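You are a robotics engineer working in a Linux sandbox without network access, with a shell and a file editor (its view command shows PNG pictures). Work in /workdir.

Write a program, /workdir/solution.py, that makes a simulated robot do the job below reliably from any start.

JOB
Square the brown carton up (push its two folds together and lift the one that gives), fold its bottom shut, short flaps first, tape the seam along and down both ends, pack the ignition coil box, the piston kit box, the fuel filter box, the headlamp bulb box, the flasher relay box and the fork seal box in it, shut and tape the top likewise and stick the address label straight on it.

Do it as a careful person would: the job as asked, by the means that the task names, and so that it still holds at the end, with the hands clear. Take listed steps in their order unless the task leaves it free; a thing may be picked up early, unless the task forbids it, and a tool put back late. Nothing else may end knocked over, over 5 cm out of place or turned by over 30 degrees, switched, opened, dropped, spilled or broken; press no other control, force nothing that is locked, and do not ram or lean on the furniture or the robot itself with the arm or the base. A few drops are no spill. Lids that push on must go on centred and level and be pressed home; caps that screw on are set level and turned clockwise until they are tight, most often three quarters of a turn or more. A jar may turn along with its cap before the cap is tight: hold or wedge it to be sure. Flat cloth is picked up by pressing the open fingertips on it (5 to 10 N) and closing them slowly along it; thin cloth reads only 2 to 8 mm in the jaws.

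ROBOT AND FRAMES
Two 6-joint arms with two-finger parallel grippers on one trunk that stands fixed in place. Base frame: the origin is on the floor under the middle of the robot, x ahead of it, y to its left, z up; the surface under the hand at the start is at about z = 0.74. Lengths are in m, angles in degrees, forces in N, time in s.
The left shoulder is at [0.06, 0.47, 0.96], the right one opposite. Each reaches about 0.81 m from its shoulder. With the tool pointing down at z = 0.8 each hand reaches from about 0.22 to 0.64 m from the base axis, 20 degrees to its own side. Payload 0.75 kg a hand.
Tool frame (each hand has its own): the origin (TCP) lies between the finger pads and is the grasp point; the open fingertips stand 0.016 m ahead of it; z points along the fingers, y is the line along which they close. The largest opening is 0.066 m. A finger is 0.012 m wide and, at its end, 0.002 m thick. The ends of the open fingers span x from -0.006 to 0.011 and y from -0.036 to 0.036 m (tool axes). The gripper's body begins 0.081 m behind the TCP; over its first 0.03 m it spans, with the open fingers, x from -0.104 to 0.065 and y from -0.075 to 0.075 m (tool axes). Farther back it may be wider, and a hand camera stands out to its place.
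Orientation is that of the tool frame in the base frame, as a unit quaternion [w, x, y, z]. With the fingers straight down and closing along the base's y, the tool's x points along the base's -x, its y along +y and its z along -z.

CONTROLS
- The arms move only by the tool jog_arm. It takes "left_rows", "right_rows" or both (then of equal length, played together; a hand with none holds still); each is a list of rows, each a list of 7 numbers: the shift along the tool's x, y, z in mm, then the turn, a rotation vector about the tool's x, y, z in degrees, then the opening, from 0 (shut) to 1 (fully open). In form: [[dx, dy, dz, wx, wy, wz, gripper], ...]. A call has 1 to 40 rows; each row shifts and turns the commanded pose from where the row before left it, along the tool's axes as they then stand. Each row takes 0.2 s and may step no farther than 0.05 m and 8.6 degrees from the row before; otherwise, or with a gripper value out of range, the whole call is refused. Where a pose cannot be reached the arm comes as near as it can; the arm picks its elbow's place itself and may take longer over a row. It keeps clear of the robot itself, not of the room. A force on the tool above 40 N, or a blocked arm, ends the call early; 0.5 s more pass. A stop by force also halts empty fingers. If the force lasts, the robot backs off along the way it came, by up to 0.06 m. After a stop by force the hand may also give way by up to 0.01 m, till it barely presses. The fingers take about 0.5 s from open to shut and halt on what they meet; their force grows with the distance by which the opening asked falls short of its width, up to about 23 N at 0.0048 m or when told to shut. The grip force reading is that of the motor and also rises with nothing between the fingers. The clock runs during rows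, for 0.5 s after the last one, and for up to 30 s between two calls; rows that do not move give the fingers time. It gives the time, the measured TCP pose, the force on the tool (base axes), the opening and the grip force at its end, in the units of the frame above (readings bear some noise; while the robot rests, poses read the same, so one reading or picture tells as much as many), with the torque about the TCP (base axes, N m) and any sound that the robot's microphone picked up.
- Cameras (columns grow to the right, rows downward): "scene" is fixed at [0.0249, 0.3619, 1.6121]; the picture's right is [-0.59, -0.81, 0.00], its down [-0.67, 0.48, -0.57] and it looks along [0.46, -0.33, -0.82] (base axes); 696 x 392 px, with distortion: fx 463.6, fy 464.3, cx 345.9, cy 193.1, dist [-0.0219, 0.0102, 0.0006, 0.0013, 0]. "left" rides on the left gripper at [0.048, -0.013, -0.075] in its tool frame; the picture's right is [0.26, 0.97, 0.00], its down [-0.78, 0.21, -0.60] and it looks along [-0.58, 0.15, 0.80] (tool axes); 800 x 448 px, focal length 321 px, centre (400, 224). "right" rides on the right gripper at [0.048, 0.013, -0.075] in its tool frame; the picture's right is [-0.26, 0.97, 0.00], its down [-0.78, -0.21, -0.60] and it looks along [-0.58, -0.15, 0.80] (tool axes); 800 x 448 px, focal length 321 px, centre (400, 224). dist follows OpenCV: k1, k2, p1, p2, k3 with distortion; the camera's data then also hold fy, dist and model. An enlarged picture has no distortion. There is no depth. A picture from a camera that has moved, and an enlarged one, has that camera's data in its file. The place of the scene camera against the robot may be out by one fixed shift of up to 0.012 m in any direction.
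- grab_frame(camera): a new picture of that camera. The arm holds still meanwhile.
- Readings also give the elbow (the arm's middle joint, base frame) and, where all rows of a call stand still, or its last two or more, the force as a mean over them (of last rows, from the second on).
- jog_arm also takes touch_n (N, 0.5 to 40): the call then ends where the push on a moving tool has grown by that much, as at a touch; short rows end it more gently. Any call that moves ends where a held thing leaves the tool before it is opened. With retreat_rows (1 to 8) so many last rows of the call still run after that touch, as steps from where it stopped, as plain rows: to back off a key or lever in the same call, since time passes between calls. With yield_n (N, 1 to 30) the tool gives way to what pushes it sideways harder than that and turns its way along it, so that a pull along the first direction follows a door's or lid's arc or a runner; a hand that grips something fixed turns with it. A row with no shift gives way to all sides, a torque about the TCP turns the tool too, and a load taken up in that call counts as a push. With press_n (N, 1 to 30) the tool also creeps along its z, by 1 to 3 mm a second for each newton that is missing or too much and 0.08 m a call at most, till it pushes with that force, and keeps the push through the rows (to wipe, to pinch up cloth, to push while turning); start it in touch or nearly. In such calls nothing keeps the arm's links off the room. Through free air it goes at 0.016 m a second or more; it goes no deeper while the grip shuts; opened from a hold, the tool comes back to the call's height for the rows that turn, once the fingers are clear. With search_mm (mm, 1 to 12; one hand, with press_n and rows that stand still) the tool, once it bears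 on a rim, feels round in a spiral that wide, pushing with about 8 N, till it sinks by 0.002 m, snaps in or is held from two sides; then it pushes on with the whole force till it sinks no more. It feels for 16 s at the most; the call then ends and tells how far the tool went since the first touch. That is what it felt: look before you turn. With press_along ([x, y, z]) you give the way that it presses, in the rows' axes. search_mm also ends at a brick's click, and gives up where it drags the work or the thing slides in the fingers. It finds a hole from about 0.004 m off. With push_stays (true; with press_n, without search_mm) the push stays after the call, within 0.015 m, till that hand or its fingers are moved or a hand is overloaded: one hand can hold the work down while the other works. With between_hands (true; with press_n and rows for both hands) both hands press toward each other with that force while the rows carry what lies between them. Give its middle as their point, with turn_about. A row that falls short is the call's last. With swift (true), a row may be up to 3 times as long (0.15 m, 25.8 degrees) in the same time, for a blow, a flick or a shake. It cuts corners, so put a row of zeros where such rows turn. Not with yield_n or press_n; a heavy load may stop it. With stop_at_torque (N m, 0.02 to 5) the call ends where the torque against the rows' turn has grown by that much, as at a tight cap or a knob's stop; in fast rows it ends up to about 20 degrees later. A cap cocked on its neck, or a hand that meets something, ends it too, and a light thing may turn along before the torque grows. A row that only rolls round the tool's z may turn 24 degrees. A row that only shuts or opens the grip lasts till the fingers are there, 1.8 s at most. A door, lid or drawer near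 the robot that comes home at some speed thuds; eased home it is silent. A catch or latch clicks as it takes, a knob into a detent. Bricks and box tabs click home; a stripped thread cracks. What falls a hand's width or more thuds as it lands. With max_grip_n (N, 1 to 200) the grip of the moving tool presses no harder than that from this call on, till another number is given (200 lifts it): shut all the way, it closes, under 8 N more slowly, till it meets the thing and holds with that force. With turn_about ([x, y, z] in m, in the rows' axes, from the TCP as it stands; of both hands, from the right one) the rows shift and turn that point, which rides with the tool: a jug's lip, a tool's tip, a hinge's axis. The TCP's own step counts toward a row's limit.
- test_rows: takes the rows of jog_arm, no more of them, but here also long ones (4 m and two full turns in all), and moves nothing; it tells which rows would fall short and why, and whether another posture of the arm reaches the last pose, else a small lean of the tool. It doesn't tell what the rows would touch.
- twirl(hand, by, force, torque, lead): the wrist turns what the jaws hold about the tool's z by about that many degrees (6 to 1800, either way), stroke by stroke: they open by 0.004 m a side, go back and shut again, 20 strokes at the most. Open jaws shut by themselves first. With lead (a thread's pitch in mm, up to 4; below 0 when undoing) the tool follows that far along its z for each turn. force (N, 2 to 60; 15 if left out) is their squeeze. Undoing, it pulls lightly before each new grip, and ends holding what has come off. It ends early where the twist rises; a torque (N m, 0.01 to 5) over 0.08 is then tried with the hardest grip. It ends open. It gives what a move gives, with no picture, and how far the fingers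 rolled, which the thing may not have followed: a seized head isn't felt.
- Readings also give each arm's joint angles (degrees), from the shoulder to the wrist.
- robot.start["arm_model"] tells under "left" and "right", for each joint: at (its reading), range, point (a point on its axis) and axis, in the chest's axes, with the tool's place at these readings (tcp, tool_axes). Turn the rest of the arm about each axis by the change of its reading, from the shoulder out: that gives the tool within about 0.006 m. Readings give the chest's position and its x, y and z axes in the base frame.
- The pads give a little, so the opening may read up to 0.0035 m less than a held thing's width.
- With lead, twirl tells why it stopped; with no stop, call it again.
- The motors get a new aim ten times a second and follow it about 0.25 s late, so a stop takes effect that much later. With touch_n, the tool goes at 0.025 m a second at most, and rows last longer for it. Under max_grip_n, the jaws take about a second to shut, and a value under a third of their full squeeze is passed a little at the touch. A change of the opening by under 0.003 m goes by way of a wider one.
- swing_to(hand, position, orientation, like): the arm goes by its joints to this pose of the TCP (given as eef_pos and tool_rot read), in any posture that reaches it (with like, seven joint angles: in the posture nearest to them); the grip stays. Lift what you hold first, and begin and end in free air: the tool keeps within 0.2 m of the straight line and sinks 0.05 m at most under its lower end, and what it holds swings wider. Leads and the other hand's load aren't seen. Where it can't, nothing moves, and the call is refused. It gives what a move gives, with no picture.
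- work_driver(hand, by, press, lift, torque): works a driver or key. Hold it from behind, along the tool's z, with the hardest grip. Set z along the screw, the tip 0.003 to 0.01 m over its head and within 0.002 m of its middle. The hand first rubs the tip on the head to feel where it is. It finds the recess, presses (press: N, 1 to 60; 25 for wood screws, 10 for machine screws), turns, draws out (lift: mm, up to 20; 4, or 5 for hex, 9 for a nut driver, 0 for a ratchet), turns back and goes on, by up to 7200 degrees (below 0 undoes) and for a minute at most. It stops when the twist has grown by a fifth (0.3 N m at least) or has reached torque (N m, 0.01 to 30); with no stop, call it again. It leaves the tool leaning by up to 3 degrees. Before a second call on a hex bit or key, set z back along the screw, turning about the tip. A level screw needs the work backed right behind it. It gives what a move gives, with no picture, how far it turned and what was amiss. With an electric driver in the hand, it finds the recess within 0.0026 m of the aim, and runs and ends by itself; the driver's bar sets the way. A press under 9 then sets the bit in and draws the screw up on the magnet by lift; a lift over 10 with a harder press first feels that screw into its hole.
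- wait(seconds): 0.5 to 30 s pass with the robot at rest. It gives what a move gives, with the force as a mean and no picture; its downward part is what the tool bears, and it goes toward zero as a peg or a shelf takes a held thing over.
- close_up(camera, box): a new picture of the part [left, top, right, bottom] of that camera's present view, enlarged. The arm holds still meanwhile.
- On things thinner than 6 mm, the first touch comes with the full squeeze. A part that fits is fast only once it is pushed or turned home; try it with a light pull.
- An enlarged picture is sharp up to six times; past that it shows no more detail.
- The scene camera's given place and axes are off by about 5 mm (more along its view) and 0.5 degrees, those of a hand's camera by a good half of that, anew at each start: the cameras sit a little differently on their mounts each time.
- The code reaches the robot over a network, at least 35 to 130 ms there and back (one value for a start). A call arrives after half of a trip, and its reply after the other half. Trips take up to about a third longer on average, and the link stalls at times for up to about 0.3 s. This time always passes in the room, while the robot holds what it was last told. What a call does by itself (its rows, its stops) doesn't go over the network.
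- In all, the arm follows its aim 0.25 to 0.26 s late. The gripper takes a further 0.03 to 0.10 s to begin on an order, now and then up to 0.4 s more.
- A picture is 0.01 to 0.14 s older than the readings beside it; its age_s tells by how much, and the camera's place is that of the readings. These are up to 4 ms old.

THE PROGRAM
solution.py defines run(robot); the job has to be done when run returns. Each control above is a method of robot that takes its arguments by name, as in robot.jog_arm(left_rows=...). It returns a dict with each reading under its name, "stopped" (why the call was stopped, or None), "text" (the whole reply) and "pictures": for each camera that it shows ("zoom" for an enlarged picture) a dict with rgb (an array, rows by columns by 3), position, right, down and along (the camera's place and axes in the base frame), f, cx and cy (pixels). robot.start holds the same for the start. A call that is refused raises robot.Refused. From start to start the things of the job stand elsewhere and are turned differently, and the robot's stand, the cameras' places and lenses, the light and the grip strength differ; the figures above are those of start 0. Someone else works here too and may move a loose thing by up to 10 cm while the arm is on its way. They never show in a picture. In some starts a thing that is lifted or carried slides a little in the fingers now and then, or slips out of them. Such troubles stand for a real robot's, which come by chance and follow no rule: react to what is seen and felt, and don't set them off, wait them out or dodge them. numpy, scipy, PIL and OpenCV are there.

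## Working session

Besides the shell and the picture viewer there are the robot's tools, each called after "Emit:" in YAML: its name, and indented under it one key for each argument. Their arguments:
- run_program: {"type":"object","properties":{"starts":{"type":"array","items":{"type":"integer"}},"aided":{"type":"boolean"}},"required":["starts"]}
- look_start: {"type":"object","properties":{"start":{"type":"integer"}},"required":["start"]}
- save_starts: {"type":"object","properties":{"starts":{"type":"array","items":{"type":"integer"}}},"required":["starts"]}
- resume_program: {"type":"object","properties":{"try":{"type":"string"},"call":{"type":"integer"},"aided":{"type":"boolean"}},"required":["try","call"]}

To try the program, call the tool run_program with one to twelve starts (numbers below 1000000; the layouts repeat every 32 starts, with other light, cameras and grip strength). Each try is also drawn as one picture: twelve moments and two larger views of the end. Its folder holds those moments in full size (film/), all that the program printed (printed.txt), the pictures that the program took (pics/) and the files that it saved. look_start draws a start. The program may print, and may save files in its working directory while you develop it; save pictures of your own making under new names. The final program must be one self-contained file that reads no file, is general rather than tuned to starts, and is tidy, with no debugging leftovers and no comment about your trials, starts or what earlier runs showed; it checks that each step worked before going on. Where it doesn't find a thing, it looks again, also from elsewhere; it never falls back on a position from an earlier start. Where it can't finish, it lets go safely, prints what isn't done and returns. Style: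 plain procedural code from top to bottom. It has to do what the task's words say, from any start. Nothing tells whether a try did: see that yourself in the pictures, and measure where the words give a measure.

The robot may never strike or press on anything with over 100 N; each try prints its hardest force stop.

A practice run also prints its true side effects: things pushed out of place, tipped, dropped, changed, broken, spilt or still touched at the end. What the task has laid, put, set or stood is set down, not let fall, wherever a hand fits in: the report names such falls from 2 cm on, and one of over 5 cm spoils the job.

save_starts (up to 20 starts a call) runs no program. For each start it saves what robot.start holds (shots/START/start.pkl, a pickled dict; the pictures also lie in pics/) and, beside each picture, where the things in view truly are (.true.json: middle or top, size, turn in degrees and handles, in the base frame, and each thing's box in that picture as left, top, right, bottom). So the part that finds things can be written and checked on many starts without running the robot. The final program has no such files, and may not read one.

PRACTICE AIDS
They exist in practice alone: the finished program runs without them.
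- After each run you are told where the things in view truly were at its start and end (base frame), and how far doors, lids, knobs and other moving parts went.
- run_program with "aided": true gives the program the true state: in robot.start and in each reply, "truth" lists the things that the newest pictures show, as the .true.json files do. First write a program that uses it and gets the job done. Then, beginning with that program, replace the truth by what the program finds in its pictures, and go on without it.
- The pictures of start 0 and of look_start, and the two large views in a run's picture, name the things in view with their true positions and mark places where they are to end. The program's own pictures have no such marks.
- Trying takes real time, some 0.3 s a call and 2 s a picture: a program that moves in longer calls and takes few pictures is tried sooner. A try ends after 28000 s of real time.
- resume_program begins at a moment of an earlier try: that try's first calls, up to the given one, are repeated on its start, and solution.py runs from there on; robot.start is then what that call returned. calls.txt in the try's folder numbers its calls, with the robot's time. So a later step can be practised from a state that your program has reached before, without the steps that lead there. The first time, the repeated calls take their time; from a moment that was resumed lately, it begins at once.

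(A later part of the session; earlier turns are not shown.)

Emit:
run_program:
  starts: [2,16,9,11,13,14,15,19]
  aided: true

```text
start 2: the program ran to its end; ended at 599 s after 325 calls; force stops 0; side effects: none; picture: runs/083_start2/film.png
truly, at the start (base frame, m): brown carton middle [0.52, 0.006, 0.742], turned 173.0 degrees; ignition coil box middle [0.588, 0.327, 0.764], turned -92.0 degrees; brown carton inside top [0.526, 0.051, 0.818], turned 173.0 degrees; piston kit box middle [0.402, 0.352, 0.765], turned -90.0 degrees; fuel filter box middle [0.494, 0.343, 0.762], turned -97.0 degrees; headlamp bulb box middle [0.487, 0.233, 0.763], turned -91.0 degrees; flasher relay box middle [0.581, 0.217, 0.763], turned -98.0 degrees; fork seal box middle [0.396, 0.246, 0.756], turned -96.0 degrees; address label middle [0.52, -0.469, 0.815], turned -101.0 degrees; order tray middle [0.491, 0.288, 0.746], turned -94.0 degrees; new pad pin middle [0.537, 0.508, 0.766], turned 35.0 degrees; brown carton back top flap middle [0.36, -0.063, 0.751], turned to 0.0 degrees (shut 90.0, open 0.0); new brake pad middle [0.6, 0.485, 0.783], turned -90.0 degrees; brown carton right wall middle [0.336, 0.03, 0.744], turned to 2.0 degrees (shut 90.0, open 0.0); brown carton back wall middle [0.371, 0.026, 0.751], turned to 178.0 degrees (shut 90.0, open 0.0); pad holder middle [0.575, 0.51, 0.753], turned -90.0 degrees
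truly, at the end (base frame, m): brown carton middle [0.445, 0.003, 0.866], turned 146.0 degrees; ignition coil box middle [0.586, 0.339, 0.764], turned -93.0 degrees; brown carton inside top [0.403, -0.061, 0.911], turned 146.0 degrees; piston kit box middle [0.401, 0.368, 0.765], turned -91.0 degrees; fuel filter box middle [0.492, 0.357, 0.762], turned -98.0 degrees; headlamp bulb box middle [0.484, 0.251, 0.763], turned -93.0 degrees; flasher relay box middle [0.577, 0.234, 0.763], turned -96.0 degrees; fork seal box middle [0.392, 0.262, 0.756], turned -97.0 degrees; address label middle [0.52, -0.469, 0.815], turned -101.0 degrees; brown carton back bottom flap middle [0.373, -0.096, 0.94], turned to 53.1 degrees (shut 90.0, open 0.0); brown carton back wall middle [0.356, -0.122, 0.866], turned to 92.2 degrees (shut 90.0, open 0.0); brown carton left bottom flap middle [0.463, -0.099, 0.914], turned to 88.7 degrees (shut 90.0, open 0.0); brown carton back top flap middle [0.356, -0.121, 0.778], turned to 1.1 degrees (shut 90.0, open 0.0); red tape gun middle [0.478, -0.269, 0.769], turned -1.0 degrees; brown carton left wall middle [0.494, -0.121, 0.866], turned to 87.8 degrees (shut 90.0, open 0.0); brown carton right bottom flap middle [0.338, -0.02, 0.914], turned to 88.7 degrees (shut 90.0, open 0.0)
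truly, parts that move: brown carton back top flap turns from 90 (shut) to 0 (open) degrees: 0 at the start, -0.3 to 1.1 on the way, 1.1 at the end; brown carton right wall turns from 90 (shut) to 0 (open) degrees: 2 at the start, 2 to 135 on the way, 87.8 at the end; brown carton back wall turns from 90 (shut) to 0 (open) degrees: 178 at the start, 45 to 178 on the way, 92.2 at the end; brown carton back bottom flap turns from 90 (shut) to 0 (open) degrees: 0 at the start, -1.7 to 90.3 on the way, 53.1 at the end; brown carton right bottom flap turns from 90 (shut) to 0 (open) degrees: -0 at the start, -0.1 to 126 on the way, 88.7 at the end; brown carton front bottom flap turns from 90 (shut) to 0 (open) degrees: 0 at the start, -0.7 to 90.4 on the way, 53.1 at the end; brown carton left bottom flap turns from 90 (shut) to 0 (open) degrees: 0 at the start, 0 to 134.6 on the way, 88.7 at the end; brown carton front top flap turns from 90 (shut) to 0 (open) degrees: 0 at the start, 0 to 0.1 on the way, 0.1 at the end
Stopped: right hand cannot reach [ 0.594 -0.194  1.121] [[-0.6, -0.53, -0.6], [-0.78, 0.54, 0.3], [0.17, 0.65, -0.74]] None.
Not done: tape its bottom, turn it over, pack the piston kit box, pack the fuel filter box, pack the flasher relay box, pack the headlamp bulb box, pack the ignition coil box, pack the fork seal box, shut its top, tape its top, stick the label on straight.

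start 16: the program ran to its end; ended at 613 s after 339 calls; force stops 0; side effects: none; picture: runs/083_start16/film.png
truly, at the start (base frame, m): brown carton middle [0.396, -0.008, 0.742], turned 2.0 degrees; ignition coil box middle [0.569, 0.333, 0.764], turned -90.0 degrees; brown carton inside top [0.397, -0.052, 0.818], turned 2.0 degrees; piston kit box middle [0.383, 0.352, 0.765], turned -88.0 degrees; fuel filter box middle [0.475, 0.346, 0.762], turned -95.0 degrees; headlamp bulb box middle [0.471, 0.236, 0.763], turned -89.0 degrees; flasher relay box middle [0.566, 0.223, 0.763], turned -96.0 degrees; fork seal box middle [0.379, 0.246, 0.756], turned -94.0 degrees; address label middle [0.51, -0.483, 0.815], turned -69.0 degrees; brown carton left bottom flap middle [0.364, -0.094, 0.748], turned to 0.0 degrees (shut 90.0, open 0.0); brown carton left wall middle [0.36, -0.009, 0.748], turned to 2.0 degrees (shut 90.0, open 0.0); brown carton front bottom flap middle [0.399, -0.096, 0.742], turned to 0.0 degrees (shut 90.0, open 0.0); brown carton left top flap middle [0.357, 0.076, 0.748], turned to 0.0 degrees (shut 90.0, open 0.0); brown carton front top flap middle [0.392, 0.081, 0.742], turned to 0.0 degrees (shut 90.0, open 0.0); brown carton back wall middle [0.545, -0.002, 0.751], turned to 178.0 degrees (shut 90.0, open 0.0); brown carton back bottom flap middle [0.549, -0.091, 0.751], turned to 0.0 degrees (shut 90.0, open 0.0)
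truly, at the end (base frame, m): brown carton middle [0.441, -0.001, 0.866], turned 149.0 degrees; ignition coil box middle [0.569, 0.333, 0.764], turned -90.0 degrees; brown carton inside top [0.401, -0.067, 0.911], turned 149.0 degrees; piston kit box middle [0.383, 0.352, 0.765], turned -88.0 degrees; fuel filter box middle [0.475, 0.346, 0.762], turned -95.0 degrees; headlamp bulb box middle [0.471, 0.236, 0.763], turned -89.0 degrees; flasher relay box middle [0.566, 0.223, 0.763], turned -96.0 degrees; fork seal box middle [0.379, 0.246, 0.756], turned -94.0 degrees; address label middle [0.51, -0.483, 0.815], turned -69.0 degrees; brown carton back bottom flap middle [0.373, -0.104, 0.94], turned to 53.1 degrees (shut 90.0, open 0.0); brown carton back wall middle [0.357, -0.13, 0.866], turned to 91.9 degrees (shut 90.0, open 0.0); red tape gun middle [0.448, -0.324, 0.769], turned 4.0 degrees; brown carton left bottom flap middle [0.463, -0.103, 0.914], turned to 88.5 degrees (shut 90.0, open 0.0); brown carton back top flap middle [0.358, -0.129, 0.778], turned to 1.7 degrees (shut 90.0, open 0.0); order tray middle [0.473, 0.291, 0.746], turned -92.0 degrees; brown carton right bottom flap middle [0.335, -0.029, 0.914], turned to 88.5 degrees (shut 90.0, open 0.0)
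truly, parts that move: brown carton left bottom flap turns from 90 (shut) to 0 (open) degrees: 0 at the start, 0 to 133.6 on the way, 88.5 at the end; brown carton left wall turns from 90 (shut) to 0 (open) degrees: 2 at the start, 2 to 90.5 on the way, 88.3 at the end; brown carton front bottom flap turns from 90 (shut) to 0 (open) degrees: 0 at the start, -0.3 to 90.5 on the way, 53 at the end; brown carton left top flap turns from 90 (shut) to 0 (open) degrees: 0 at the start, 0 to 0.7 on the way, 0.7 at the end; brown carton front top flap turns from 90 (shut) to 0 (open) degrees: 0 at the start, 0 to 0 on the way, 0 at the end; brown carton back wall turns from 90 (shut) to 0 (open) degrees: 178 at the start, 45.2 to 178 on the way, 91.9 at the end; brown carton back bottom flap turns from 90 (shut) to 0 (open) degrees: 0 at the start, -1.7 to 90.3 on the way, 53.1 at the end; brown carton back top flap turns from 90 (shut) to 0 (open) degrees: 0 at the start, -0.2 to 1.7 on the way, 1.7 at the end
Stopped: right hand cannot reach [ 0.607 -0.187  1.109] [[-0.58, -0.5, -0.65], [-0.8, 0.49, 0.34], [0.15, 0.72, -0.68]] None.
Not done: tape its bottom, turn it over, pack the piston kit box, pack the fuel filter box, pack the flasher relay box, pack the headlamp bulb box, pack the ignition coil box, pack the fork seal box, shut its top, tape its top, stick the label on straight.

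start 9: the program ran to its end; ended at 1411 s after 797 calls; force stops 0; side effects: none; picture: runs/083_start9/film.png
truly, at the start (base frame, m): brown carton middle [0.477, 0.055, 0.742], turned -95.0 degrees; ignition coil box middle [0.531, 0.348, 0.764], turned -93.0 degrees; brown carton inside top [0.432, 0.058, 0.818], turned -95.0 degrees; piston kit box middle [0.346, 0.376, 0.765], turned -91.0 degrees; fuel filter box middle [0.437, 0.366, 0.762], turned -98.0 degrees; headlamp bulb box middle [0.428, 0.256, 0.763], turned -92.0 degrees; flasher relay box middle [0.522, 0.238, 0.763], turned -99.0 degrees; fork seal box middle [0.337, 0.271, 0.756], turned -97.0 degrees; address label middle [0.525, -0.471, 0.815], turned -85.0 degrees; order tray middle [0.432, 0.311, 0.746], turned -95.0 degrees; brown carton back bottom flap middle [0.375, -0.087, 0.751], turned to 0.0 degrees (shut 90.0, open 0.0); new pad pin middle [0.537, 0.508, 0.766], turned 35.0 degrees; brown carton front bottom flap middle [0.388, 0.062, 0.742], turned to 0.0 degrees (shut 90.0, open 0.0); brown carton left bottom flap middle [0.395, 0.097, 0.748], turned to 0.0 degrees (shut 90.0, open 0.0); new brake pad middle [0.6, 0.485, 0.783], turned -90.0 degrees; brown carton back wall middle [0.464, -0.095, 0.751], turned to 178.0 degrees (shut 90.0, open 0.0)
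truly, at the end (base frame, m): brown carton middle [0.438, 0.013, 0.792], turned -36.0 degrees; address label middle [0.374, -0.072, 0.845], turned -126.0 degrees; red tape gun middle [0.427, -0.293, 0.769], turned 3.0 degrees; order tray middle [0.432, 0.311, 0.746], turned -95.0 degrees; brown carton back wall middle [0.353, -0.115, 0.792], turned to 92.4 degrees (shut 90.0, open 0.0); brown carton back top flap middle [0.375, -0.084, 0.843], turned to 90.0 degrees (shut 90.0, open 0.0); brown carton right top flap middle [0.454, -0.095, 0.839], turned to 89.9 degrees (shut 90.0, open 0.0); label feeder middle [0.551, -0.469, 0.777], turned -85.0 degrees; new pad pin middle [0.537, 0.508, 0.766], turned 35.0 degrees; brown carton right wall middle [0.486, -0.116, 0.792], turned to 87.6 degrees (shut 90.0, open 0.0); brown carton left top flap middle [0.336, -0.007, 0.839], turned to 89.9 degrees (shut 90.0, open 0.0); brown carton back bottom flap middle [0.375, -0.084, 0.742], turned to 90.0 degrees (shut 90.0, open 0.0); brown carton left wall middle [0.305, 0.014, 0.792], turned to 87.6 degrees (shut 90.0, open 0.0); brown carton front top flap middle [0.416, -0.018, 0.843], turned to 90.3 degrees (shut 90.0, open 0.0); rusty pad pin middle [0.583, 0.654, 0.921], turned -105.0 degrees; new brake pad middle [0.6, 0.485, 0.783], turned -90.0 degrees
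truly, parts that move: brown carton back bottom flap turns from 90 (shut) to 0 (open) degrees: 0 at the start, -1.7 to 90.3 on the way, 90 at the end; brown carton front bottom flap turns from 90 (shut) to 0 (open) degrees: 0 at the start, -0.3 to 90.4 on the way, 90 at the end; brown carton left bottom flap turns from 90 (shut) to 0 (open) degrees: 0 at the start, 0 to 133.9 on the way, 89.7 at the end; brown carton back wall turns from 90 (shut) to 0 (open) degrees: 178 at the start, 45 to 178 on the way, 92.4 at the end; brown carton left wall turns from 90 (shut) to 0 (open) degrees: 2 at the start, 2 to 91.1 on the way, 87.6 at the end; brown carton left top flap turns from 90 (shut) to 0 (open) degrees: 0 at the start, 0 to 129.7 on the way, 89.9 at the end; brown carton front top flap turns from 90 (shut) to 0 (open) degrees: 0 at the start, 0 to 90.4 on the way, 90.3 at the end; brown carton back top flap turns from 90 (shut) to 0 (open) degrees: 0 at the start, -1.7 to 90.3 on the way, 90 at the end
The carton is packed, taped and labelled.

start 11: the program ran to its end; ended at 1275 s after 733 calls; force stops 0; side effects: post seals was dropped, not set down; fork seal box was let fall 17 cm into its place; picture: runs/083_start11/film.png
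truly, at the start (base frame, m): brown carton middle [0.414, 0.055, 0.742], turned -92.0 degrees; ignition coil box middle [0.559, 0.359, 0.764], turned -86.0 degrees; brown carton inside top [0.37, 0.057, 0.818], turned -92.0 degrees; piston kit box middle [0.372, 0.367, 0.765], turned -84.0 degrees; fuel filter box middle [0.464, 0.366, 0.762], turned -91.0 degrees; headlamp bulb box middle [0.467, 0.256, 0.763], turned -85.0 degrees; flasher relay box middle [0.562, 0.249, 0.763], turned -92.0 degrees; fork seal box middle [0.375, 0.261, 0.756], turned -90.0 degrees; address label middle [0.469, -0.467, 0.815], turned -86.0 degrees; brown carton back bottom flap middle [0.32, -0.092, 0.751], turned to 0.0 degrees (shut 90.0, open 0.0); brown carton front bottom flap middle [0.325, 0.058, 0.742], turned to 0.0 degrees (shut 90.0, open 0.0); brown carton left bottom flap middle [0.33, 0.093, 0.748], turned to 0.0 degrees (shut 90.0, open 0.0); rusty pad pin middle [0.583, 0.654, 0.921], turned -105.0 degrees; new pad pin middle [0.537, 0.508, 0.766], turned 35.0 degrees; order tray middle [0.465, 0.311, 0.746], turned -88.0 degrees; brown carton back wall middle [0.409, -0.095, 0.751], turned to 178.0 degrees (shut 90.0, open 0.0)
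truly, at the end (base frame, m): brown carton middle [0.431, 0.009, 0.792], turned -37.0 degrees; flasher relay box middle [0.358, 0.013, 0.766], turned 54.0 degrees; address label middle [0.469, -0.467, 0.815], turned -86.0 degrees; red tape gun middle [0.435, -0.275, 0.769], turned -8.0 degrees; order tray middle [0.465, 0.311, 0.746], turned -88.0 degrees; brown carton back top flap middle [0.36, -0.083, 0.843], turned to 90.0 degrees (shut 90.0, open 0.0); brown carton back wall middle [0.337, -0.113, 0.792], turned to 90.0 degrees (shut 90.0, open 0.0); label feeder middle [0.495, -0.465, 0.777], turned -86.0 degrees; brown carton right top flap middle [0.443, -0.097, 0.839], turned to 90.0 degrees (shut 90.0, open 0.0); brown carton right wall middle [0.473, -0.12, 0.792], turned to 90.0 degrees (shut 90.0, open 0.0); new pad pin middle [0.537, 0.508, 0.766], turned 35.0 degrees; brown carton left top flap middle [0.325, -0.008, 0.839], turned to 90.0 degrees (shut 90.0, open 0.0); brown carton front top flap middle [0.408, -0.022, 0.843], turned to 90.3 degrees (shut 90.0, open 0.0); brown carton left wall middle [0.295, 0.016, 0.792], turned to 90.0 degrees (shut 90.0, open 0.0); new brake pad middle [0.6, 0.485, 0.783], turned -90.0 degrees; rusty pad pin middle [0.583, 0.654, 0.921], turned -105.0 degrees
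truly, parts that move: brown carton back bottom flap turns from 90 (shut) to 0 (open) degrees: 0 at the start, -1.7 to 90.3 on the way, 90 at the end; brown carton front bottom flap turns from 90 (shut) to 0 (open) degrees: 0 at the start, -0.5 to 90.5 on the way, 90 at the end; brown carton left bottom flap turns from 90 (shut) to 0 (open) degrees: 0 at the start, 0 to 133.5 on the way, 89.7 at the end; brown carton back wall turns from 90 (shut) to 0 (open) degrees: 178 at the start, 46.2 to 178 on the way, 90 at the end; brown carton left wall turns from 90 (shut) to 0 (open) degrees: 2 at the start, 2 to 90 on the way, 90 at the end; brown carton left top flap turns from 90 (shut) to 0 (open) degrees: 0 at the start, 0 to 112.8 on the way, 90 at the end; brown carton back top flap turns from 90 (shut) to 0 (open) degrees: 0 at the start, -2.2 to 90.3 on the way, 90 at the end; brown carton front top flap turns from 90 (shut) to 0 (open) degrees: 0 at the start, 0 to 90.3 on the way, 90.3 at the end
Stopped: the label is not found.
Not done: stick the label on straight.

start 13: the program ran to its end; ended at 1374 s after 787 calls; force stops 0; side effects: none; picture: runs/083_start13/film.png
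truly, at the start (base frame, m): brown carton middle [0.453, 0.053, 0.742], turned -101.0 degrees; ignition coil box middle [0.574, 0.353, 0.764], turned -87.0 degrees; piston kit box middle [0.387, 0.363, 0.765], turned -85.0 degrees; fuel filter box middle [0.479, 0.361, 0.762], turned -92.0 degrees; headlamp bulb box middle [0.48, 0.251, 0.763], turned -86.0 degrees; flasher relay box middle [0.576, 0.243, 0.763], turned -93.0 degrees; fork seal box middle [0.388, 0.257, 0.756], turned -91.0 degrees; address label middle [0.454, -0.476, 0.815], turned -94.0 degrees; order tray middle [0.48, 0.306, 0.746], turned -89.0 degrees; new pad pin middle [0.537, 0.508, 0.766], turned 35.0 degrees; brown carton back bottom flap middle [0.337, -0.077, 0.751], turned to 0.0 degrees (shut 90.0, open 0.0); new brake pad middle [0.6, 0.485, 0.783], turned -90.0 degrees; brown carton front bottom flap middle [0.366, 0.07, 0.742], turned to 0.0 degrees (shut 90.0, open 0.0); brown carton left bottom flap middle [0.377, 0.104, 0.748], turned to 0.0 degrees (shut 90.0, open 0.0); brown carton back wall middle [0.424, -0.094, 0.751], turned to 178.0 degrees (shut 90.0, open 0.0); pad holder middle [0.575, 0.51, 0.753], turned -90.0 degrees
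truly, at the end (base frame, m): brown carton middle [0.444, 0.014, 0.792], turned -35.0 degrees; address label middle [0.381, -0.073, 0.845], turned -126.0 degrees; red tape gun middle [0.428, -0.285, 0.769], turned 2.0 degrees; label feeder middle [0.48, -0.478, 0.777], turned -94.0 degrees; brown carton back top flap middle [0.382, -0.084, 0.843], turned to 90.0 degrees (shut 90.0, open 0.0); brown carton back wall middle [0.36, -0.115, 0.792], turned to 92.3 degrees (shut 90.0, open 0.0); order tray middle [0.48, 0.306, 0.746], turned -89.0 degrees; brown carton right top flap middle [0.461, -0.094, 0.839], turned to 89.9 degrees (shut 90.0, open 0.0); new pad pin middle [0.537, 0.508, 0.766], turned 35.0 degrees; brown carton right wall middle [0.493, -0.115, 0.792], turned to 87.7 degrees (shut 90.0, open 0.0); brown carton left top flap middle [0.342, -0.007, 0.839], turned to 89.9 degrees (shut 90.0, open 0.0); brown carton back bottom flap middle [0.382, -0.084, 0.742], turned to 90.0 degrees (shut 90.0, open 0.0); brown carton front top flap middle [0.422, -0.017, 0.843], turned to 90.3 degrees (shut 90.0, open 0.0); brown carton left wall middle [0.31, 0.014, 0.792], turned to 87.7 degrees (shut 90.0, open 0.0); rusty pad pin middle [0.583, 0.654, 0.921], turned -105.0 degrees; new brake pad middle [0.6, 0.485, 0.783], turned -90.0 degrees
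truly, parts that move: brown carton back bottom flap turns from 90 (shut) to 0 (open) degrees: 0 at the start, -1.7 to 90.3 on the way, 90 at the end; brown carton front bottom flap turns from 90 (shut) to 0 (open) degrees: 0 at the start, -0.3 to 90.4 on the way, 90 at the end; brown carton left bottom flap turns from 90 (shut) to 0 (open) degrees: 0 at the start, 0 to 134 on the way, 89.7 at the end; brown carton back wall turns from 90 (shut) to 0 (open) degrees: 178 at the start, 45 to 178 on the way, 92.3 at the end; brown carton left wall turns from 90 (shut) to 0 (open) degrees: 2 at the start, 2 to 90.5 on the way, 87.7 at the end; brown carton left top flap turns from 90 (shut) to 0 (open) degrees: 0 at the start, 0 to 126.8 on the way, 89.9 at the end; brown carton front top flap turns from 90 (shut) to 0 (open) degrees: 0 at the start, -0.3 to 90.4 on the way, 90.3 at the end; brown carton back top flap turns from 90 (shut) to 0 (open) degrees: 0 at the start, -1.6 to 90.3 on the way, 90 at the end
The carton is packed, taped and labelled.

start 14: the program ran to its end; ended at 496 s after 270 calls; force stops 0; side effects: none; picture: runs/083_start14/film.png
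truly, at the start (base frame, m): brown carton middle [0.48, 0.046, 0.742], turned -103.0 degrees; ignition coil box middle [0.556, 0.347, 0.764], turned -90.0 degrees; brown carton inside top [0.436, 0.056, 0.818], turned -103.0 degrees; piston kit box middle [0.369, 0.369, 0.765], turned -88.0 degrees; fuel filter box middle [0.461, 0.362, 0.762], turned -95.0 degrees; headlamp bulb box middle [0.456, 0.252, 0.763], turned -89.0 degrees; flasher relay box middle [0.551, 0.238, 0.763], turned -96.0 degrees; fork seal box middle [0.365, 0.263, 0.756], turned -94.0 degrees; address label middle [0.51, -0.461, 0.815], turned -105.0 degrees; brown carton back bottom flap middle [0.359, -0.079, 0.751], turned to 0.0 degrees (shut 90.0, open 0.0); order tray middle [0.459, 0.307, 0.746], turned -92.0 degrees; brown carton back wall middle [0.445, -0.1, 0.751], turned to 178.0 degrees (shut 90.0, open 0.0); brown carton front bottom flap middle [0.393, 0.066, 0.742], turned to 0.0 degrees (shut 90.0, open 0.0); brown carton left bottom flap middle [0.405, 0.1, 0.748], turned to 0.0 degrees (shut 90.0, open 0.0); new pad pin middle [0.537, 0.508, 0.766], turned 35.0 degrees; brown carton left wall middle [0.488, 0.08, 0.748], turned to 2.0 degrees (shut 90.0, open 0.0)
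truly, at the end (base frame, m): brown carton middle [0.449, -0.009, 0.866], turned 149.0 degrees; ignition coil box middle [0.556, 0.348, 0.764], turned -90.0 degrees; brown carton inside top [0.409, -0.075, 0.911], turned 149.0 degrees; piston kit box middle [0.369, 0.369, 0.765], turned -88.0 degrees; fuel filter box middle [0.461, 0.362, 0.762], turned -95.0 degrees; headlamp bulb box middle [0.456, 0.252, 0.763], turned -89.0 degrees; flasher relay box middle [0.551, 0.238, 0.763], turned -96.0 degrees; fork seal box middle [0.365, 0.263, 0.756], turned -94.0 degrees; address label middle [0.51, -0.461, 0.815], turned -105.0 degrees; brown carton back bottom flap middle [0.381, -0.112, 0.94], turned to 53.1 degrees (shut 90.0, open 0.0); brown carton back wall middle [0.365, -0.138, 0.866], turned to 92.0 degrees (shut 90.0, open 0.0); red tape gun middle [0.439, -0.291, 0.769], turned 10.0 degrees; brown carton left bottom flap middle [0.47, -0.111, 0.914], turned to 88.6 degrees (shut 90.0, open 0.0); order tray middle [0.459, 0.307, 0.746], turned -92.0 degrees; brown carton back top flap middle [0.365, -0.137, 0.778], turned to 1.7 degrees (shut 90.0, open 0.0); brown carton right bottom flap middle [0.343, -0.036, 0.914], turned to 88.6 degrees (shut 90.0, open 0.0)
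truly, parts that move: brown carton back bottom flap turns from 90 (shut) to 0 (open) degrees: 0 at the start, -2.7 to 90.3 on the way, 53.1 at the end; brown carton back wall turns from 90 (shut) to 0 (open) degrees: 178 at the start, 45 to 178 on the way, 92 at the end; brown carton front bottom flap turns from 90 (shut) to 0 (open) degrees: 0 at the start, -0.3 to 90.4 on the way, 53 at the end; brown carton left bottom flap turns from 90 (shut) to 0 (open) degrees: 0 at the start, 0 to 131.3 on the way, 88.6 at the end; brown carton left wall turns from 90 (shut) to 0 (open) degrees: 2 at the start, 2 to 90.5 on the way, 88 at the end; brown carton left top flap turns from 90 (shut) to 0 (open) degrees: 0 at the start, 0 to 0 on the way, 0 at the end; brown carton back top flap turns from 90 (shut) to 0 (open) degrees: 0 at the start, -0.1 to 1.7 on the way, 1.7 at the end; brown carton front top flap turns from 90 (shut) to 0 (open) degrees: 0 at the start, 0 to 0 on the way, 0 at the end
Stopped: right hand cannot reach [ 0.588 -0.191  1.132] [[-0.55, -0.56, -0.61], [-0.81, 0.52, 0.26], [0.17, 0.64, -0.75]] None.
Not done: tape its bottom, turn it over, pack the piston kit box, pack the fuel filter box, pack the flasher relay box, pack the headlamp bulb box, pack the ignition coil box, pack the fork seal box, shut its top, tape its top, stick the label on straight.

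start 15: the program ran to its end; ended at 509 s after 286 calls; force stops 0; side effects: none; picture: runs/083_start15/film.png
truly, at the start (base frame, m): brown carton middle [0.434, 0.054, 0.742], turned -91.0 degrees; ignition coil box middle [0.55, 0.36, 0.764], turned -85.0 degrees; brown carton inside top [0.39, 0.054, 0.818], turned -91.0 degrees; piston kit box middle [0.362, 0.362, 0.765], turned -83.0 degrees; fuel filter box middle [0.454, 0.365, 0.762], turned -90.0 degrees; headlamp bulb box middle [0.461, 0.255, 0.763], turned -84.0 degrees; flasher relay box middle [0.556, 0.25, 0.763], turned -91.0 degrees; fork seal box middle [0.368, 0.256, 0.756], turned -89.0 degrees; address label middle [0.502, -0.474, 0.815], turned -102.0 degrees; order tray middle [0.458, 0.31, 0.746], turned -87.0 degrees; brown carton back bottom flap middle [0.344, -0.095, 0.751], turned to 0.0 degrees (shut 90.0, open 0.0); new pad pin middle [0.537, 0.508, 0.766], turned 35.0 degrees; brown carton front bottom flap middle [0.345, 0.055, 0.742], turned to 0.0 degrees (shut 90.0, open 0.0); brown carton left bottom flap middle [0.35, 0.09, 0.748], turned to 0.0 degrees (shut 90.0, open 0.0); rusty pad pin middle [0.583, 0.654, 0.921], turned -105.0 degrees; brown carton back wall middle [0.433, -0.096, 0.751], turned to 178.0 degrees (shut 90.0, open 0.0)
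truly, at the end (base frame, m): brown carton middle [0.44, -0.001, 0.866], turned 151.0 degrees; ignition coil box middle [0.55, 0.36, 0.764], turned -85.0 degrees; brown carton inside top [0.402, -0.067, 0.911], turned 151.0 degrees; fuel filter box middle [0.454, 0.365, 0.762], turned -90.0 degrees; headlamp bulb box middle [0.461, 0.255, 0.763], turned -84.0 degrees; flasher relay box middle [0.556, 0.25, 0.763], turned -91.0 degrees; fork seal box middle [0.368, 0.256, 0.756], turned -89.0 degrees; address label middle [0.502, -0.474, 0.815], turned -102.0 degrees; brown carton back bottom flap middle [0.374, -0.104, 0.94], turned to 53.1 degrees (shut 90.0, open 0.0); brown carton back wall middle [0.359, -0.131, 0.866], turned to 92.6 degrees (shut 90.0, open 0.0); red tape gun middle [0.457, -0.304, 0.769], turned 1.0 degrees; order tray middle [0.458, 0.31, 0.746], turned -87.0 degrees; brown carton left bottom flap middle [0.464, -0.101, 0.914], turned to 88.8 degrees (shut 90.0, open 0.0); brown carton back top flap middle [0.359, -0.13, 0.778], turned to 1.4 degrees (shut 90.0, open 0.0); brown carton right bottom flap middle [0.334, -0.031, 0.914], turned to 88.8 degrees (shut 90.0, open 0.0); brown carton left wall middle [0.497, -0.121, 0.866], turned to 87.4 degrees (shut 90.0, open 0.0)
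truly, parts that move: brown carton back bottom flap turns from 90 (shut) to 0 (open) degrees: 0 at the start, -2 to 90.3 on the way, 53.1 at the end; brown carton front bottom flap turns from 90 (shut) to 0 (open) degrees: 0 at the start, -0.7 to 90.5 on the way, 53.1 at the end; brown carton left bottom flap turns from 90 (shut) to 0 (open) degrees: 0 at the start, 0 to 133.9 on the way, 88.8 at the end; brown carton back wall turns from 90 (shut) to 0 (open) degrees: 178 at the start, 45.9 to 178 on the way, 92.6 at the end; brown carton left wall turns from 90 (shut) to 0 (open) degrees: 2 at the start, 2 to 89.4 on the way, 87.4 at the end; brown carton left top flap turns from 90 (shut) to 0 (open) degrees: 0 at the start, 0 to 0 on the way, 0 at the end; brown carton front top flap turns from 90 (shut) to 0 (open) degrees: 0 at the start, -0.4 to 1 on the way, 1 at the end; brown carton back top flap turns from 90 (shut) to 0 (open) degrees: 0 at the start, -0.4 to 1.4 on the way, 1.4 at the end
Stopped: right hand cannot reach [ 0.594 -0.179  1.13 ] [[-0.52, -0.54, -0.66], [-0.83, 0.49, 0.26], [0.18, 0.68, -0.71]] None.
Not done: tape its bottom, turn it over, pack the piston kit box, pack the fuel filter box, pack the flasher relay box, pack the headlamp bulb box, pack the ignition coil box, pack the fork seal box, shut its top, tape its top, stick the label on straight.

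start 19: the program ran to its end; ended at 499 s after 277 calls; force stops 0; side effects: none; picture: runs/083_start19/film.png
truly, at the start (base frame, m): brown carton middle [0.456, 0.054, 0.742], turned -88.0 degrees; ignition coil box middle [0.51, 0.365, 0.764], turned -83.0 degrees; brown carton inside top [0.411, 0.053, 0.818], turned -88.0 degrees; piston kit box middle [0.323, 0.363, 0.765], turned -81.0 degrees; fuel filter box middle [0.415, 0.367, 0.762], turned -88.0 degrees; headlamp bulb box middle [0.423, 0.258, 0.763], turned -82.0 degrees; flasher relay box middle [0.519, 0.255, 0.763], turned -89.0 degrees; fork seal box middle [0.331, 0.257, 0.756], turned -87.0 degrees; address label middle [0.463, -0.464, 0.815], turned -96.0 degrees; order tray middle [0.419, 0.313, 0.746], turned -85.0 degrees; brown carton back bottom flap middle [0.372, -0.098, 0.751], turned to 0.0 degrees (shut 90.0, open 0.0); brown carton front bottom flap middle [0.367, 0.051, 0.742], turned to 0.0 degrees (shut 90.0, open 0.0); brown carton left bottom flap middle [0.37, 0.087, 0.748], turned to 0.0 degrees (shut 90.0, open 0.0); brown carton back wall middle [0.461, -0.095, 0.751], turned to 178.0 degrees (shut 90.0, open 0.0); new pad pin middle [0.537, 0.508, 0.766], turned 35.0 degrees; brown carton left wall middle [0.455, 0.089, 0.748], turned to 2.0 degrees (shut 90.0, open 0.0)
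truly, at the end (base frame, m): brown carton middle [0.431, 0.004, 0.866], turned 150.0 degrees; ignition coil box middle [0.51, 0.365, 0.764], turned -83.0 degrees; brown carton inside top [0.392, -0.062, 0.911], turned 150.0 degrees; piston kit box middle [0.323, 0.363, 0.765], turned -81.0 degrees; fuel filter box middle [0.415, 0.367, 0.762], turned -88.0 degrees; headlamp bulb box middle [0.423, 0.258, 0.763], turned -82.0 degrees; flasher relay box middle [0.519, 0.255, 0.763], turned -89.0 degrees; fork seal box middle [0.331, 0.257, 0.756], turned -87.0 degrees; address label middle [0.463, -0.464, 0.815], turned -96.0 degrees; brown carton back bottom flap middle [0.365, -0.099, 0.94], turned to 53.0 degrees (shut 90.0, open 0.0); brown carton back wall middle [0.349, -0.126, 0.866], turned to 91.9 degrees (shut 90.0, open 0.0); order tray middle [0.419, 0.313, 0.746], turned -85.0 degrees; red tape gun middle [0.441, -0.283, 0.769], turned -3.0 degrees; brown carton left bottom flap middle [0.454, -0.097, 0.914], turned to 88.6 degrees (shut 90.0, open 0.0); label feeder middle [0.489, -0.467, 0.777], turned -96.0 degrees; brown carton back top flap middle [0.35, -0.125, 0.778], turned to 1.3 degrees (shut 90.0, open 0.0)
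truly, parts that move: brown carton back bottom flap turns from 90 (shut) to 0 (open) degrees: 0 at the start, -2.9 to 90.3 on the way, 53 at the end; brown carton front bottom flap turns from 90 (shut) to 0 (open) degrees: 0 at the start, -0.5 to 90.4 on the way, 53 at the end; brown carton left bottom flap turns from 90 (shut) to 0 (open) degrees: 0 at the start, 0 to 131.7 on the way, 88.6 at the end; brown carton back wall turns from 90 (shut) to 0 (open) degrees: 178 at the start, 45.6 to 178 on the way, 91.9 at the end; brown carton left wall turns from 90 (shut) to 0 (open) degrees: 2 at the start, 2 to 134.4 on the way, 88 at the end; brown carton left top flap turns from 90 (shut) to 0 (open) degrees: 0 at the start, 0 to 0 on the way, 0 at the end; brown carton front top flap turns from 90 (shut) to 0 (open) degrees: 0 at the start, 0 to 0.2 on the way, 0.2 at the end; brown carton back top flap turns from 90 (shut) to 0 (open) degrees: 0 at the start, -0.2 to 1.3 on the way, 1.3 at the end
Stopped: right hand cannot reach [ 0.594 -0.179  1.119] [[-0.55, -0.53, -0.65], [-0.82, 0.49, 0.3], [0.16, 0.7, -0.7]] None.
Not done: tape its bottom, turn it over, pack the piston kit box, pack the fuel filter box, pack the flasher relay box, pack the headlamp bulb box, pack the ignition coil box, pack the fork seal box, shut its top, tape its top, stick the label on straight.
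```

```bash
cd /workdir; for s in 2 16 14 15 19 9 11 13; do echo == $s; grep -hE '^[0-9]+ (carton|jaws|TROUBLE|check tape|tube|stopped|READS|SLOW)' runs/083_start$s/log.txt | awk '$1<640' | cut -c1-135 | head -12; done
```

```text
== 2
372 tube 0.82 [  0.497   0.058 -92.89   -0.64 ] off (1,-6,-0.9) shear -0
402 carton 0.97 [  0.397  -0.05  145.86    2.78   -0.78   -0.78    5.64    0.   ] off (6,-6,-1.1) shear 1 
433 carton 0.96 [  0.398  -0.052 145.86    1.67   70.     -0.42    1.44    0.   ] off (3,-3,-2.1) shear 2 rb72
466 carton 0.96 [  0.404  -0.061 144.75    0.92   70.      0.36   70.      0.42 ] off (3,-4,-1.2) shear 2 rb71 lb77
524 carton 0.97 [  0.402  -0.058 145.14   -1.15   92.22   90.78   90.     91.56 ] off (1,-3,-0.9) shear 2 rb90 bb90 fb90 lb90
537 check tape gun 0.0 1.69 [-2.  0.] (-6,-3,-1.0)
561 jaws 0.68 [37.25   0.002  0.   ] hh[-19   1 -20] incl 38 pry -0
561 TROUBLE right hand cannot reach [ 0.594 -0.194  1.121] [[-0.6, -0.53, -0.6], [-0.78, 0.54, 0.3], [0.17, 0.65, -0.74]] None [('tape_
577 stopped stopped in row 8 (right hand): the force on the tool changed by as much as was asked; the commanded pose now lies on the ro
== 16
368 tube 0.89 [  0.5     0.044 -90.68   -0.22 ] off (-1,-1,0.3) shear 0
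398 carton 0.96 [  0.392  -0.048 145.5    -0.22   -0.36   -1.86    2.22   -4.14 ] off (-0,1,-1.5) shear 2 rb1
430 carton 0.96 [  0.395  -0.054 147.75    1.28   70.     -0.72    3.     -2.28 ] off (2,-1,-0.2) shear 3 rb75
462 carton 0.96 [  0.403  -0.062 148.5     0.71   70.     -0.42   70.      0.36 ] off (1,2,-0.5) shear 2 rb75 lb76
517 carton 0.98 [  0.4   -0.06 148.68  -0.04  91.14  90.36  90.36  91.14] off (-2,3,-0.3) shear 2 rb90 fb90 bb90 lb90
528 check tape gun 0.0 1.71 [-4.  0.] (-3,0,-1.0)
538 stopped stopped in row 13 (right hand): the held thing left the tool; the commanded pose is now the measured one
552 check tape gun 0.0 1.4 [-4.  0.] (-4,2,-1.0)
574 jaws 0.65 [43.56  -0.001 -0.001] hh[-21  -4 -20] incl 44 pry -1
574 TROUBLE right hand cannot reach [ 0.607 -0.187  1.109] [[-0.58, -0.5, -0.65], [-0.8, 0.49, 0.34], [0.15, 0.72, -0.68]] None [('tape
590 stopped stopped in row 8 (right hand): the force on the tool changed by as much as was asked; the commanded pose now lies on the ro
== 14
272 tube 0.91 [  0.497   0.056 -92.32   -0.28 ] off (-6,-4,-0.3) shear -0
302 carton 0.96 [  0.398  -0.054 145.32    0.86   -1.44   -1.44    4.08    0.   ] off (-2,-2,-0.7) shear 1 rb1
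332 carton 0.95 [  0.401  -0.062 146.82    1.97   70.     -1.86    3.36    0.   ] off (-4,-2,-1.2) shear 2 bb-1 rb74
364 carton 0.96 [  0.403  -0.071 146.07   -1.09   70.     -0.36   70.      0.36 ] off (-6,0,-1.9) shear 2 bb-1 rb74 lb75
420 carton 0.97 [  0.399  -0.065 147.21   -0.52   93.24   90.     90.     91.14 ] off (-7,4,-1.8) shear 2 rb90 fb90 bb90 lb90
433 check tape gun 0.0 1.71 [-1.  0.] (-9,0,0.0)
456 jaws 0.67 [33.13   0.001 -0.002] hh[-17  -8 -22] incl 32 pry -1
456 TROUBLE right hand cannot reach [ 0.588 -0.191  1.132] [[-0.55, -0.56, -0.61], [-0.81, 0.52, 0.26], [0.17, 0.64, -0.75]] None [('ta
473 stopped stopped in row 8 (right hand): the force on the tool changed by as much as was asked; the commanded pose now lies on the ro
== 15
216 READS right [-8.3, -8.1, 22.0] stretch 0.369
270 tube 0.92 [  0.497   0.061 -89.89    1.5  ] off (-2,-6,0.1) shear 1
300 carton 0.93 [  0.397  -0.054 146.61    2.28   -0.78   -0.78    2.7     0.   ] off (1,-6,-0.4) shear 2 rb1
330 carton 0.95 [  0.4    -0.062 148.86    1.53   70.      0.72    2.28    0.36 ] off (1,-4,-1.1) shear 3 rb75
361 carton 0.91 [  0.4    -0.068 148.86    0.03   70.      1.14   70.      0.72 ] off (-0,-4,-1.1) shear 3 rb75 lb77
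413 carton 0.96 [  0.398  -0.062 149.61    1.53   90.     93.     91.5    90.   ] off (-1,1,-0.4) shear 2 rb90 bb90 fb90 lb90
425 check tape gun 0.0 1.64 [-4.  0.] (-11,-1,-2.0)
434 stopped stopped in row 11 (right hand): the held thing left the tool; the commanded pose is now the measured one
448 check tape gun 0.0 1.66 [-4.  0.] (-11,-0,-1.0)
471 jaws 0.68 [40.12   0.001  0.001] hh[-23  -2 -23] incl 40 pry -1
471 TROUBLE right hand cannot reach [ 0.594 -0.179  1.13 ] [[-0.52, -0.54, -0.66], [-0.83, 0.49, 0.26], [0.18, 0.68, -0.71]] None [('ta
487 stopped stopped in row 8 (right hand): the force on the tool changed by as much as was asked; the commanded pose now lies on the ro
== 19
275 tube 0.93 [  0.507   0.066 -90.2    -1.28 ] off (-1,1,0.8) shear 1
308 carton 0.96 [  0.39   -0.049 145.14    0.22   -0.72   -0.36    0.78   -3.06 ] off (0,0,-0.9) shear 2 rb1
341 carton 0.97 [  0.39   -0.053 147.39    2.47   70.     -1.14    0.78   -1.5  ] off (-0,2,-0.6) shear 3 rb71 bb-1
372 carton 0.96 [  0.394  -0.058 147.78    1.33   70.     -1.14   70.      0.   ] off (2,3,-1.2) shear 3 bb-1 rb71 lb75
428 carton 0.98 [  0.392  -0.056 149.28   -0.17   89.64   91.08   89.22   90.06 ] off (0,2,0.3) shear 2 rb90 bb90 fb90 lb90
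440 check tape gun 0.0 1.53 [-4. -1.] (-3,1,1.0)
463 jaws 0.7 [42.     0.004 -0.003] hh[-18   2 -25] incl 41 pry -0
463 TROUBLE right hand cannot reach [ 0.594 -0.179  1.119] [[-0.55, -0.53, -0.65], [-0.82, 0.49, 0.3], [0.16, 0.7, -0.7]] None [('tape_
478 stopped stopped in row 9 (right hand): the force on the tool changed by as much as was asked; the commanded pose now lies on the ro
== 9
228 READS right [-11.2, -11.1, 24.6] stretch 0.369
283 tube 0.85 [  0.501   0.067 -91.18    0.5  ] off (-4,2,0.8) shear -0
314 carton 0.97 [  0.39   -0.047 145.83    0.08    0.     -0.36    1.5    -2.04 ] off (-3,-0,-0.2) shear 1 rb1
347 carton 0.97 [  0.39   -0.051 147.72    1.37   70.      0.      1.08   -2.64 ] off (-2,0,-0.3) shear 2 rb75
380 carton 0.96 [  0.391  -0.057 147.72    0.41   70.      0.     70.      0.   ] off (-3,2,-1.3) shear 2 rb75 lb77
440 carton 0.98 [  0.39   -0.054 149.04    0.41   90.72   91.86   90.78   89.64 ] off (-2,3,0.0) shear 2 rb90 bb90 fb90 lb90
453 check tape gun 0.0 1.58 [-4. -1.] (-6,0,1.0)
478 jaws 0.68 [45.31  -0.003 -0.002] hh[-24  -3 -23] incl 46 pry -1
535 SLOW route right 49 0.1
554 stopped stopped in row 9 (right hand): the force on the tool changed by as much as was asked; the commanded pose now lies on the ro
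573 carton 0.95 [  0.387  -0.054 149.04    1.91   89.64   87.     90.78   91.5  ] off (-2,2,-1.0) shear 2 rb90 fb90 bb90 lb90
620 carton 0.95 [  0.381   0.025 133.61   -3.75    0.78    0.78    1.08    0.   ] off (-4,-0,0.6) shear 2 lt1
== 11
274 tube 0.87 [  0.501   0.069 -92.25    1.5  ] off (1,1,-0.2) shear 2
306 carton 0.96 [  0.391  -0.048 145.89   -0.39   -0.36   -0.36    1.08   -1.5  ] off (2,2,-0.1) shear 3 rb1
337 carton 0.95 [  0.394  -0.056 148.14    2.43   70.     -0.72    0.06   -1.5  ] off (4,1,-0.9) shear 3 rb75
370 carton 0.96 [  0.397  -0.064 147.75    0.57   70.     -0.72   70.      0.72 ] off (4,3,-1.2) shear 2 rb75 lb76
427 carton 0.98 [  0.394  -0.06  149.25   -0.18   90.72   92.22   89.22   91.14 ] off (1,6,-0.8) shear 2 rb90 fb90 bb90 lb90
438 check tape gun 0.0 1.49 [-5.  0.] (-1,3,0.0)
461 jaws 0.65 [46.06  -0.003 -0.   ] hh[-21  -2 -26] incl 46 pry -1
533 stopped stopped in row 8 (right hand): the force on the tool changed by as much as was asked; the commanded pose now lies on the ro
551 carton 0.96 [  0.394  -0.06  149.25    0.     87.42   89.22   90.36   88.5  ] off (3,2,0.2) shear 2 bb90 rb90 fb90 lb90
595 carton 0.95 [  0.38    0.027 133.46   -2.25    0.78   -0.72    1.5     3.36 ] off (3,2,-0.5) shear 2 ft1
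603 carton 0.97 [  0.38    0.029 133.85   -3.36    2.28    4.14    1.5     3.   ] off (2,4,-0.2) shear 2 ft1
== 13
228 READS right [-10.7, -10.8, 25.0] stretch 0.370
280 tube 0.88 [  0.495   0.064 -91.37   -1.5  ] off (-8,-1,-0.4) shear -0
310 carton 0.97 [  0.394  -0.05  146.64    0.75    0.     -1.86    1.5    -1.86 ] off (-7,1,-1.4) shear 2 rb1
341 carton 0.97 [  0.393  -0.052 149.64    1.5    70.      0.78    1.14   -1.14 ] off (-7,1,-0.4) shear 2 bb1 rb82
374 carton 0.96 [  0.399  -0.062 148.14    0.93   70.     -0.36   70.      0.72 ] off (-6,2,-0.9) shear 2 bb1 rb70 lb77
433 carton 0.98 [  0.396  -0.061 147.78   -0.39   90.06   91.5    89.64   92.22 ] off (-6,1,-0.2) shear 2 rb90 fb90 bb90 lb90
446 check tape gun 0.0 1.59 [-5. -1.] (-12,-1,1.0)
457 stopped stopped in row 2 (right hand): the held thing left the tool; the commanded pose is now the measured one
471 check tape gun 0.0 1.18 [-6. -1.] (-12,2,1.0)
493 check tape gun 0.0 1.25 [-6.  0.] (-12,4,0.0)
515 jaws 0.66 [44.63  -0.003 -0.002] hh[-29  -6 -22] incl 45 pry -1
572 SLOW route right 49 0.1
```

```bash
cd /workdir && for s in 9 11 13; do echo == $s; grep -hE 'DROP|SLIPPED|fallen|label|white|check tape|locate tape|stopped|SOUND heard: thud' runs/083_start$s/log.txt | grep -v address | cut -c1-260 | head -24; done; grep -hE 'flat|slid|stock' runs/083_start{2,16}/log.txt | cut -c1-170
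```

```text
== 9
445 locate tape gun 1.81 0.97 (-2,1,0.6)
453 check tape gun 0.0 1.58 [-4. -1.] (-6,0,1.0)
554 stopped stopped in row 9 (right hand): the force on the tool changed by as much as was asked; the commanded pose now lies on the row's line, as far along as t
840 DROP ignition coil box 2 10
844 SLIPPED ignition coil box [0.528 0.276 0.891]
868 fallen ignition coil box 0.0 [(2.49, array([ 0.533,  0.281, 78.   ])), (1.86, array([ 0.532,  0.281, 74.   ])), (1.04, array([ 0.529,  0.282, 76.   ]))] {'name': 'ignition coil box', 'centre': [0.537, 0.278, 0.764], 'size': [0.095, 0.05, 0.04], 'yaw': -103
944 DROP fork seal box 8 16
944 SOUND heard: thud
949 SLIPPED fork seal box [0.4   0.229 0.898]
968 fallen fork seal box 0.0 [(2.18, array([ 0.423,  0.247, 38.   ])), (1.19, array([ 0.421,  0.246, 50.   ])), (0.72, array([0.24 , 0.289, 0.   ]))] {'name': 'fork seal box', 'centre': [0.427, 0.245, 0.756], 'size': [0.08, 0.044, 0.024], 'yaw': -141.0, 'tilt'
1178 locate tape gun 1.78 0.97 (-2,1,1.1)
1187 check tape gun 0.0 1.63 [-4.  0.] (-6,1,1.0)
1288 stopped stopped in row 8 (right hand): the force on the tool changed by as much as was asked; the commanded pose now lies on the row's line, as far along as t
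1318 locate label 2.08 0.95 (-1,1,0.5)
1336 white left on the feeder 0 5702
1403 locate label 2.07 0.97 (-3,1,0.1)
1403 label askew -0.5900000000000404
1403 CHECKPOINT stick_the_label_on_straight call 792
== 11
431 locate tape gun 1.5 0.98 (3,3,1.0)
438 check tape gun 0.0 1.49 [-5.  0.] (-1,3,0.0)
533 stopped stopped in row 8 (right hand): the force on the tool changed by as much as was asked; the commanded pose now lies on the row's line, as far along as t
782 DROP headlamp bulb box 4 12
782 SOUND heard: thud
787 SLIPPED headlamp bulb box [0.464 0.196 0.908]
809 fallen headlamp bulb box 0.0 [(2.31, array([ 0.478,  0.175, 74.   ])), (2.31, array([ 0.478,  0.175, 74.   ])), (0.97, array([  0.475,   0.184, 150.   ]))] {'name': 'headlamp bulb box', 'centre': [0.475, 0.177, 0.767], 'size': [0.068, 0.038, 0.038], 'yaw':
931 DROP fork seal box 13 13
931 SOUND heard: thud
937 SLIPPED fork seal box [0.344 0.058 0.978]
958 fallen fork seal box 0.057 [(0.62, array([ 0.361,  0.036, 32.   ])), (0.79, array([ 0.361,  0.04 , 36.   ])), (0.58, array([ 0.34 ,  0.041, 44.   ]))] {'name': 'fork seal box', 'centre': [0.356, 0.04, 0.797], 'size': [0.08, 0.044, 0.024], 'yaw': -146.0, 't
1123 locate tape gun 1.46 0.98 (2,3,0.8)
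1130 check tape gun 0.0 1.45 [-5.  0.] (-3,3,0.0)
1227 stopped stopped in row 8 (right hand): the force on the tool changed by as much as was asked; the commanded pose now lies on the row's line, as far along as t
1254 locate label 1.87 0.66 (1,4,0.9)
1259 locate label 1.98 0.66 (3,4,0.8)
1262 locate label 1.84 0.71 (4,4,0.9)
1266 locate label 1.98 0.75 (3,4,0.4)
1266 TROUBLE the label is not found [('stick_label', 1670), ('take_label', 1619), ('see_label', 968), ('locate', 954)]
== 13
438 locate tape gun 1.71 0.98 (-7,0,0.9)
446 check tape gun 0.0 1.59 [-5. -1.] (-12,-1,1.0)
457 stopped stopped in row 2 (right hand): the held thing left the tool; the commanded pose is now the measured one
458 SLIPPED gun [ 0.46  -0.299  0.907]
466 locate tape gun 1.81 0.98 (-6,0,0.8)
471 check tape gun 0.0 1.18 [-6. -1.] (-12,2,1.0)
477 DROP tape gun 11 13
481 SLIPPED gun [ 0.494 -0.333  0.893]
489 locate tape gun 1.73 0.98 (-7,1,0.9)
493 check tape gun 0.0 1.25 [-6.  0.] (-12,4,0.0)
590 stopped stopped in row 8 (right hand): the force on the tool changed by as much as was asked; the commanded pose now lies on the row's line, as far along as t
803 stopped left hand out of reach, approached as far as the arm can: row 1 (row 1: the arm can't take that pose from this posture; short by 0.0 m and 4.0 degrees
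862 stopped stopped in row 9 (left hand): the force on the tool changed by as much as was asked; the commanded pose now lies on the row's line, as far along as th
1146 locate tape gun 1.73 0.98 (-8,-0,0.4)
1154 check tape gun 0.0 1.61 [-4. -1.] (-11,-1,0.0)
1254 stopped stopped in row 9 (right hand): the force on the tool changed by as much as was asked; the commanded pose now lies on the row's line, as far along as t
1282 locate label 2.1 0.95 (-8,-1,-1.0)
1299 white left on the feeder 0 5835
1367 locate label 2.0 0.99 (-8,1,0.0)
1367 label askew -0.5700000000000184
1367 CHECKPOINT stick_the_label_on_straight call 782
154 stock fla (2,-2,-1.0) tra (2,-4,0.0) tap (-3,-4,0.0) lab (-3,-6,-1.0) pis (4,-5,0.0) fue (5,-3,-1.0) fla (5,-5,0.0) hea (5,-4,1.0) ign (5,-3,0.0) for (3,-3,0.0)
179 locate flat carton 1.46 0.97 (1,-1,-1.2)
190 slid l e[0 0 2] F[2 -6 -14] w0 r e[0 1 3] F[2 2 -13] w0 None rw2
203 locate flat carton 1.44 0.98 (-70,-54,0.3)
213 slid l e[1 2 2] F[1 -5 -13] w0 r e[-3 5 2] F[6 2 -13] w0 None rw2
226 locate flat carton 1.32 0.97 (-71,-49,32.0)
236 slid l e[-3 -2 3] F[3 -5 -14] w0 r e[-3 3 1] F[6 2 -11] w0 None rw2
249 locate flat carton 1.17 0.93 (-74,-52,66.0)
258 slid l e[-2 -1 2] F[2 -4 -13] w0 r e[-2 4 3] F[4 0 -11] w0 None rw2
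271 locate flat carton 1.37 0.92 (-76,-47,97.2)
281 slid l e[2 2 1] F[5 -4 -10] w0 r e[-4 4 3] F[6 2 -14] w0 None rw2
298 locate flat carton 1.32 0.97 (41,-41,94.7)
153 stock fla (4,1,0.0) tra (-2,-1,0.0) tap (-3,0,-1.0) lab (2,-4,-1.0) pis (-3,-0,0.0) fue (-0,0,-1.0) fla (0,-1,0.0) hea (0,1,-1.0) ign (1,1,0.0) for (-1,1,0.0)
177 locate flat carton 1.6 0.95 (1,1,0.1)
188 slid l e[3 -1 4] F[0 -4 -12] w0 r e[2 0 4] F[0 1 -15] w0 ([0.303, -0.054, 0.742], 2.0, 0) 
201 locate flat carton 1.45 0.96 (1,-0,0.6)
211 slid l e[-4 -5 3] F[5 -2 -11] w0 r e[6 -2 4] F[-1 4 -16] w0 ([0.316, -0.028, 0.742], -23.0, 0) 
223 locate flat carton 1.52 0.95 (1,-0,-0.1)
234 slid l e[-3 -4 2] F[4 -2 -10] w0 r e[8 -2 4] F[-3 3 -13] w0 ([0.333, -0.002, 0.742], -46.0, 0) 
247 locate flat carton 1.54 0.97 (2,-2,0.5)
259 slid l e[0 -1 2] F[2 0 -8] w0 r e[6 -1 4] F[-3 2 -13] w0 ([0.36, 0.02, 0.742], -75.0, 0) 
272 locate flat carton 1.46 0.98 (1,-2,1.2)
284 slid l e[1 2 2] F[3 -2 -9] w0 r e[-1 4 4] F[6 3 -16] w0 ([0.488, 0.024, 0.742], -92.0, 0) 
298 locate flat carton 1.15 0.93 (0,8,0.0)
```

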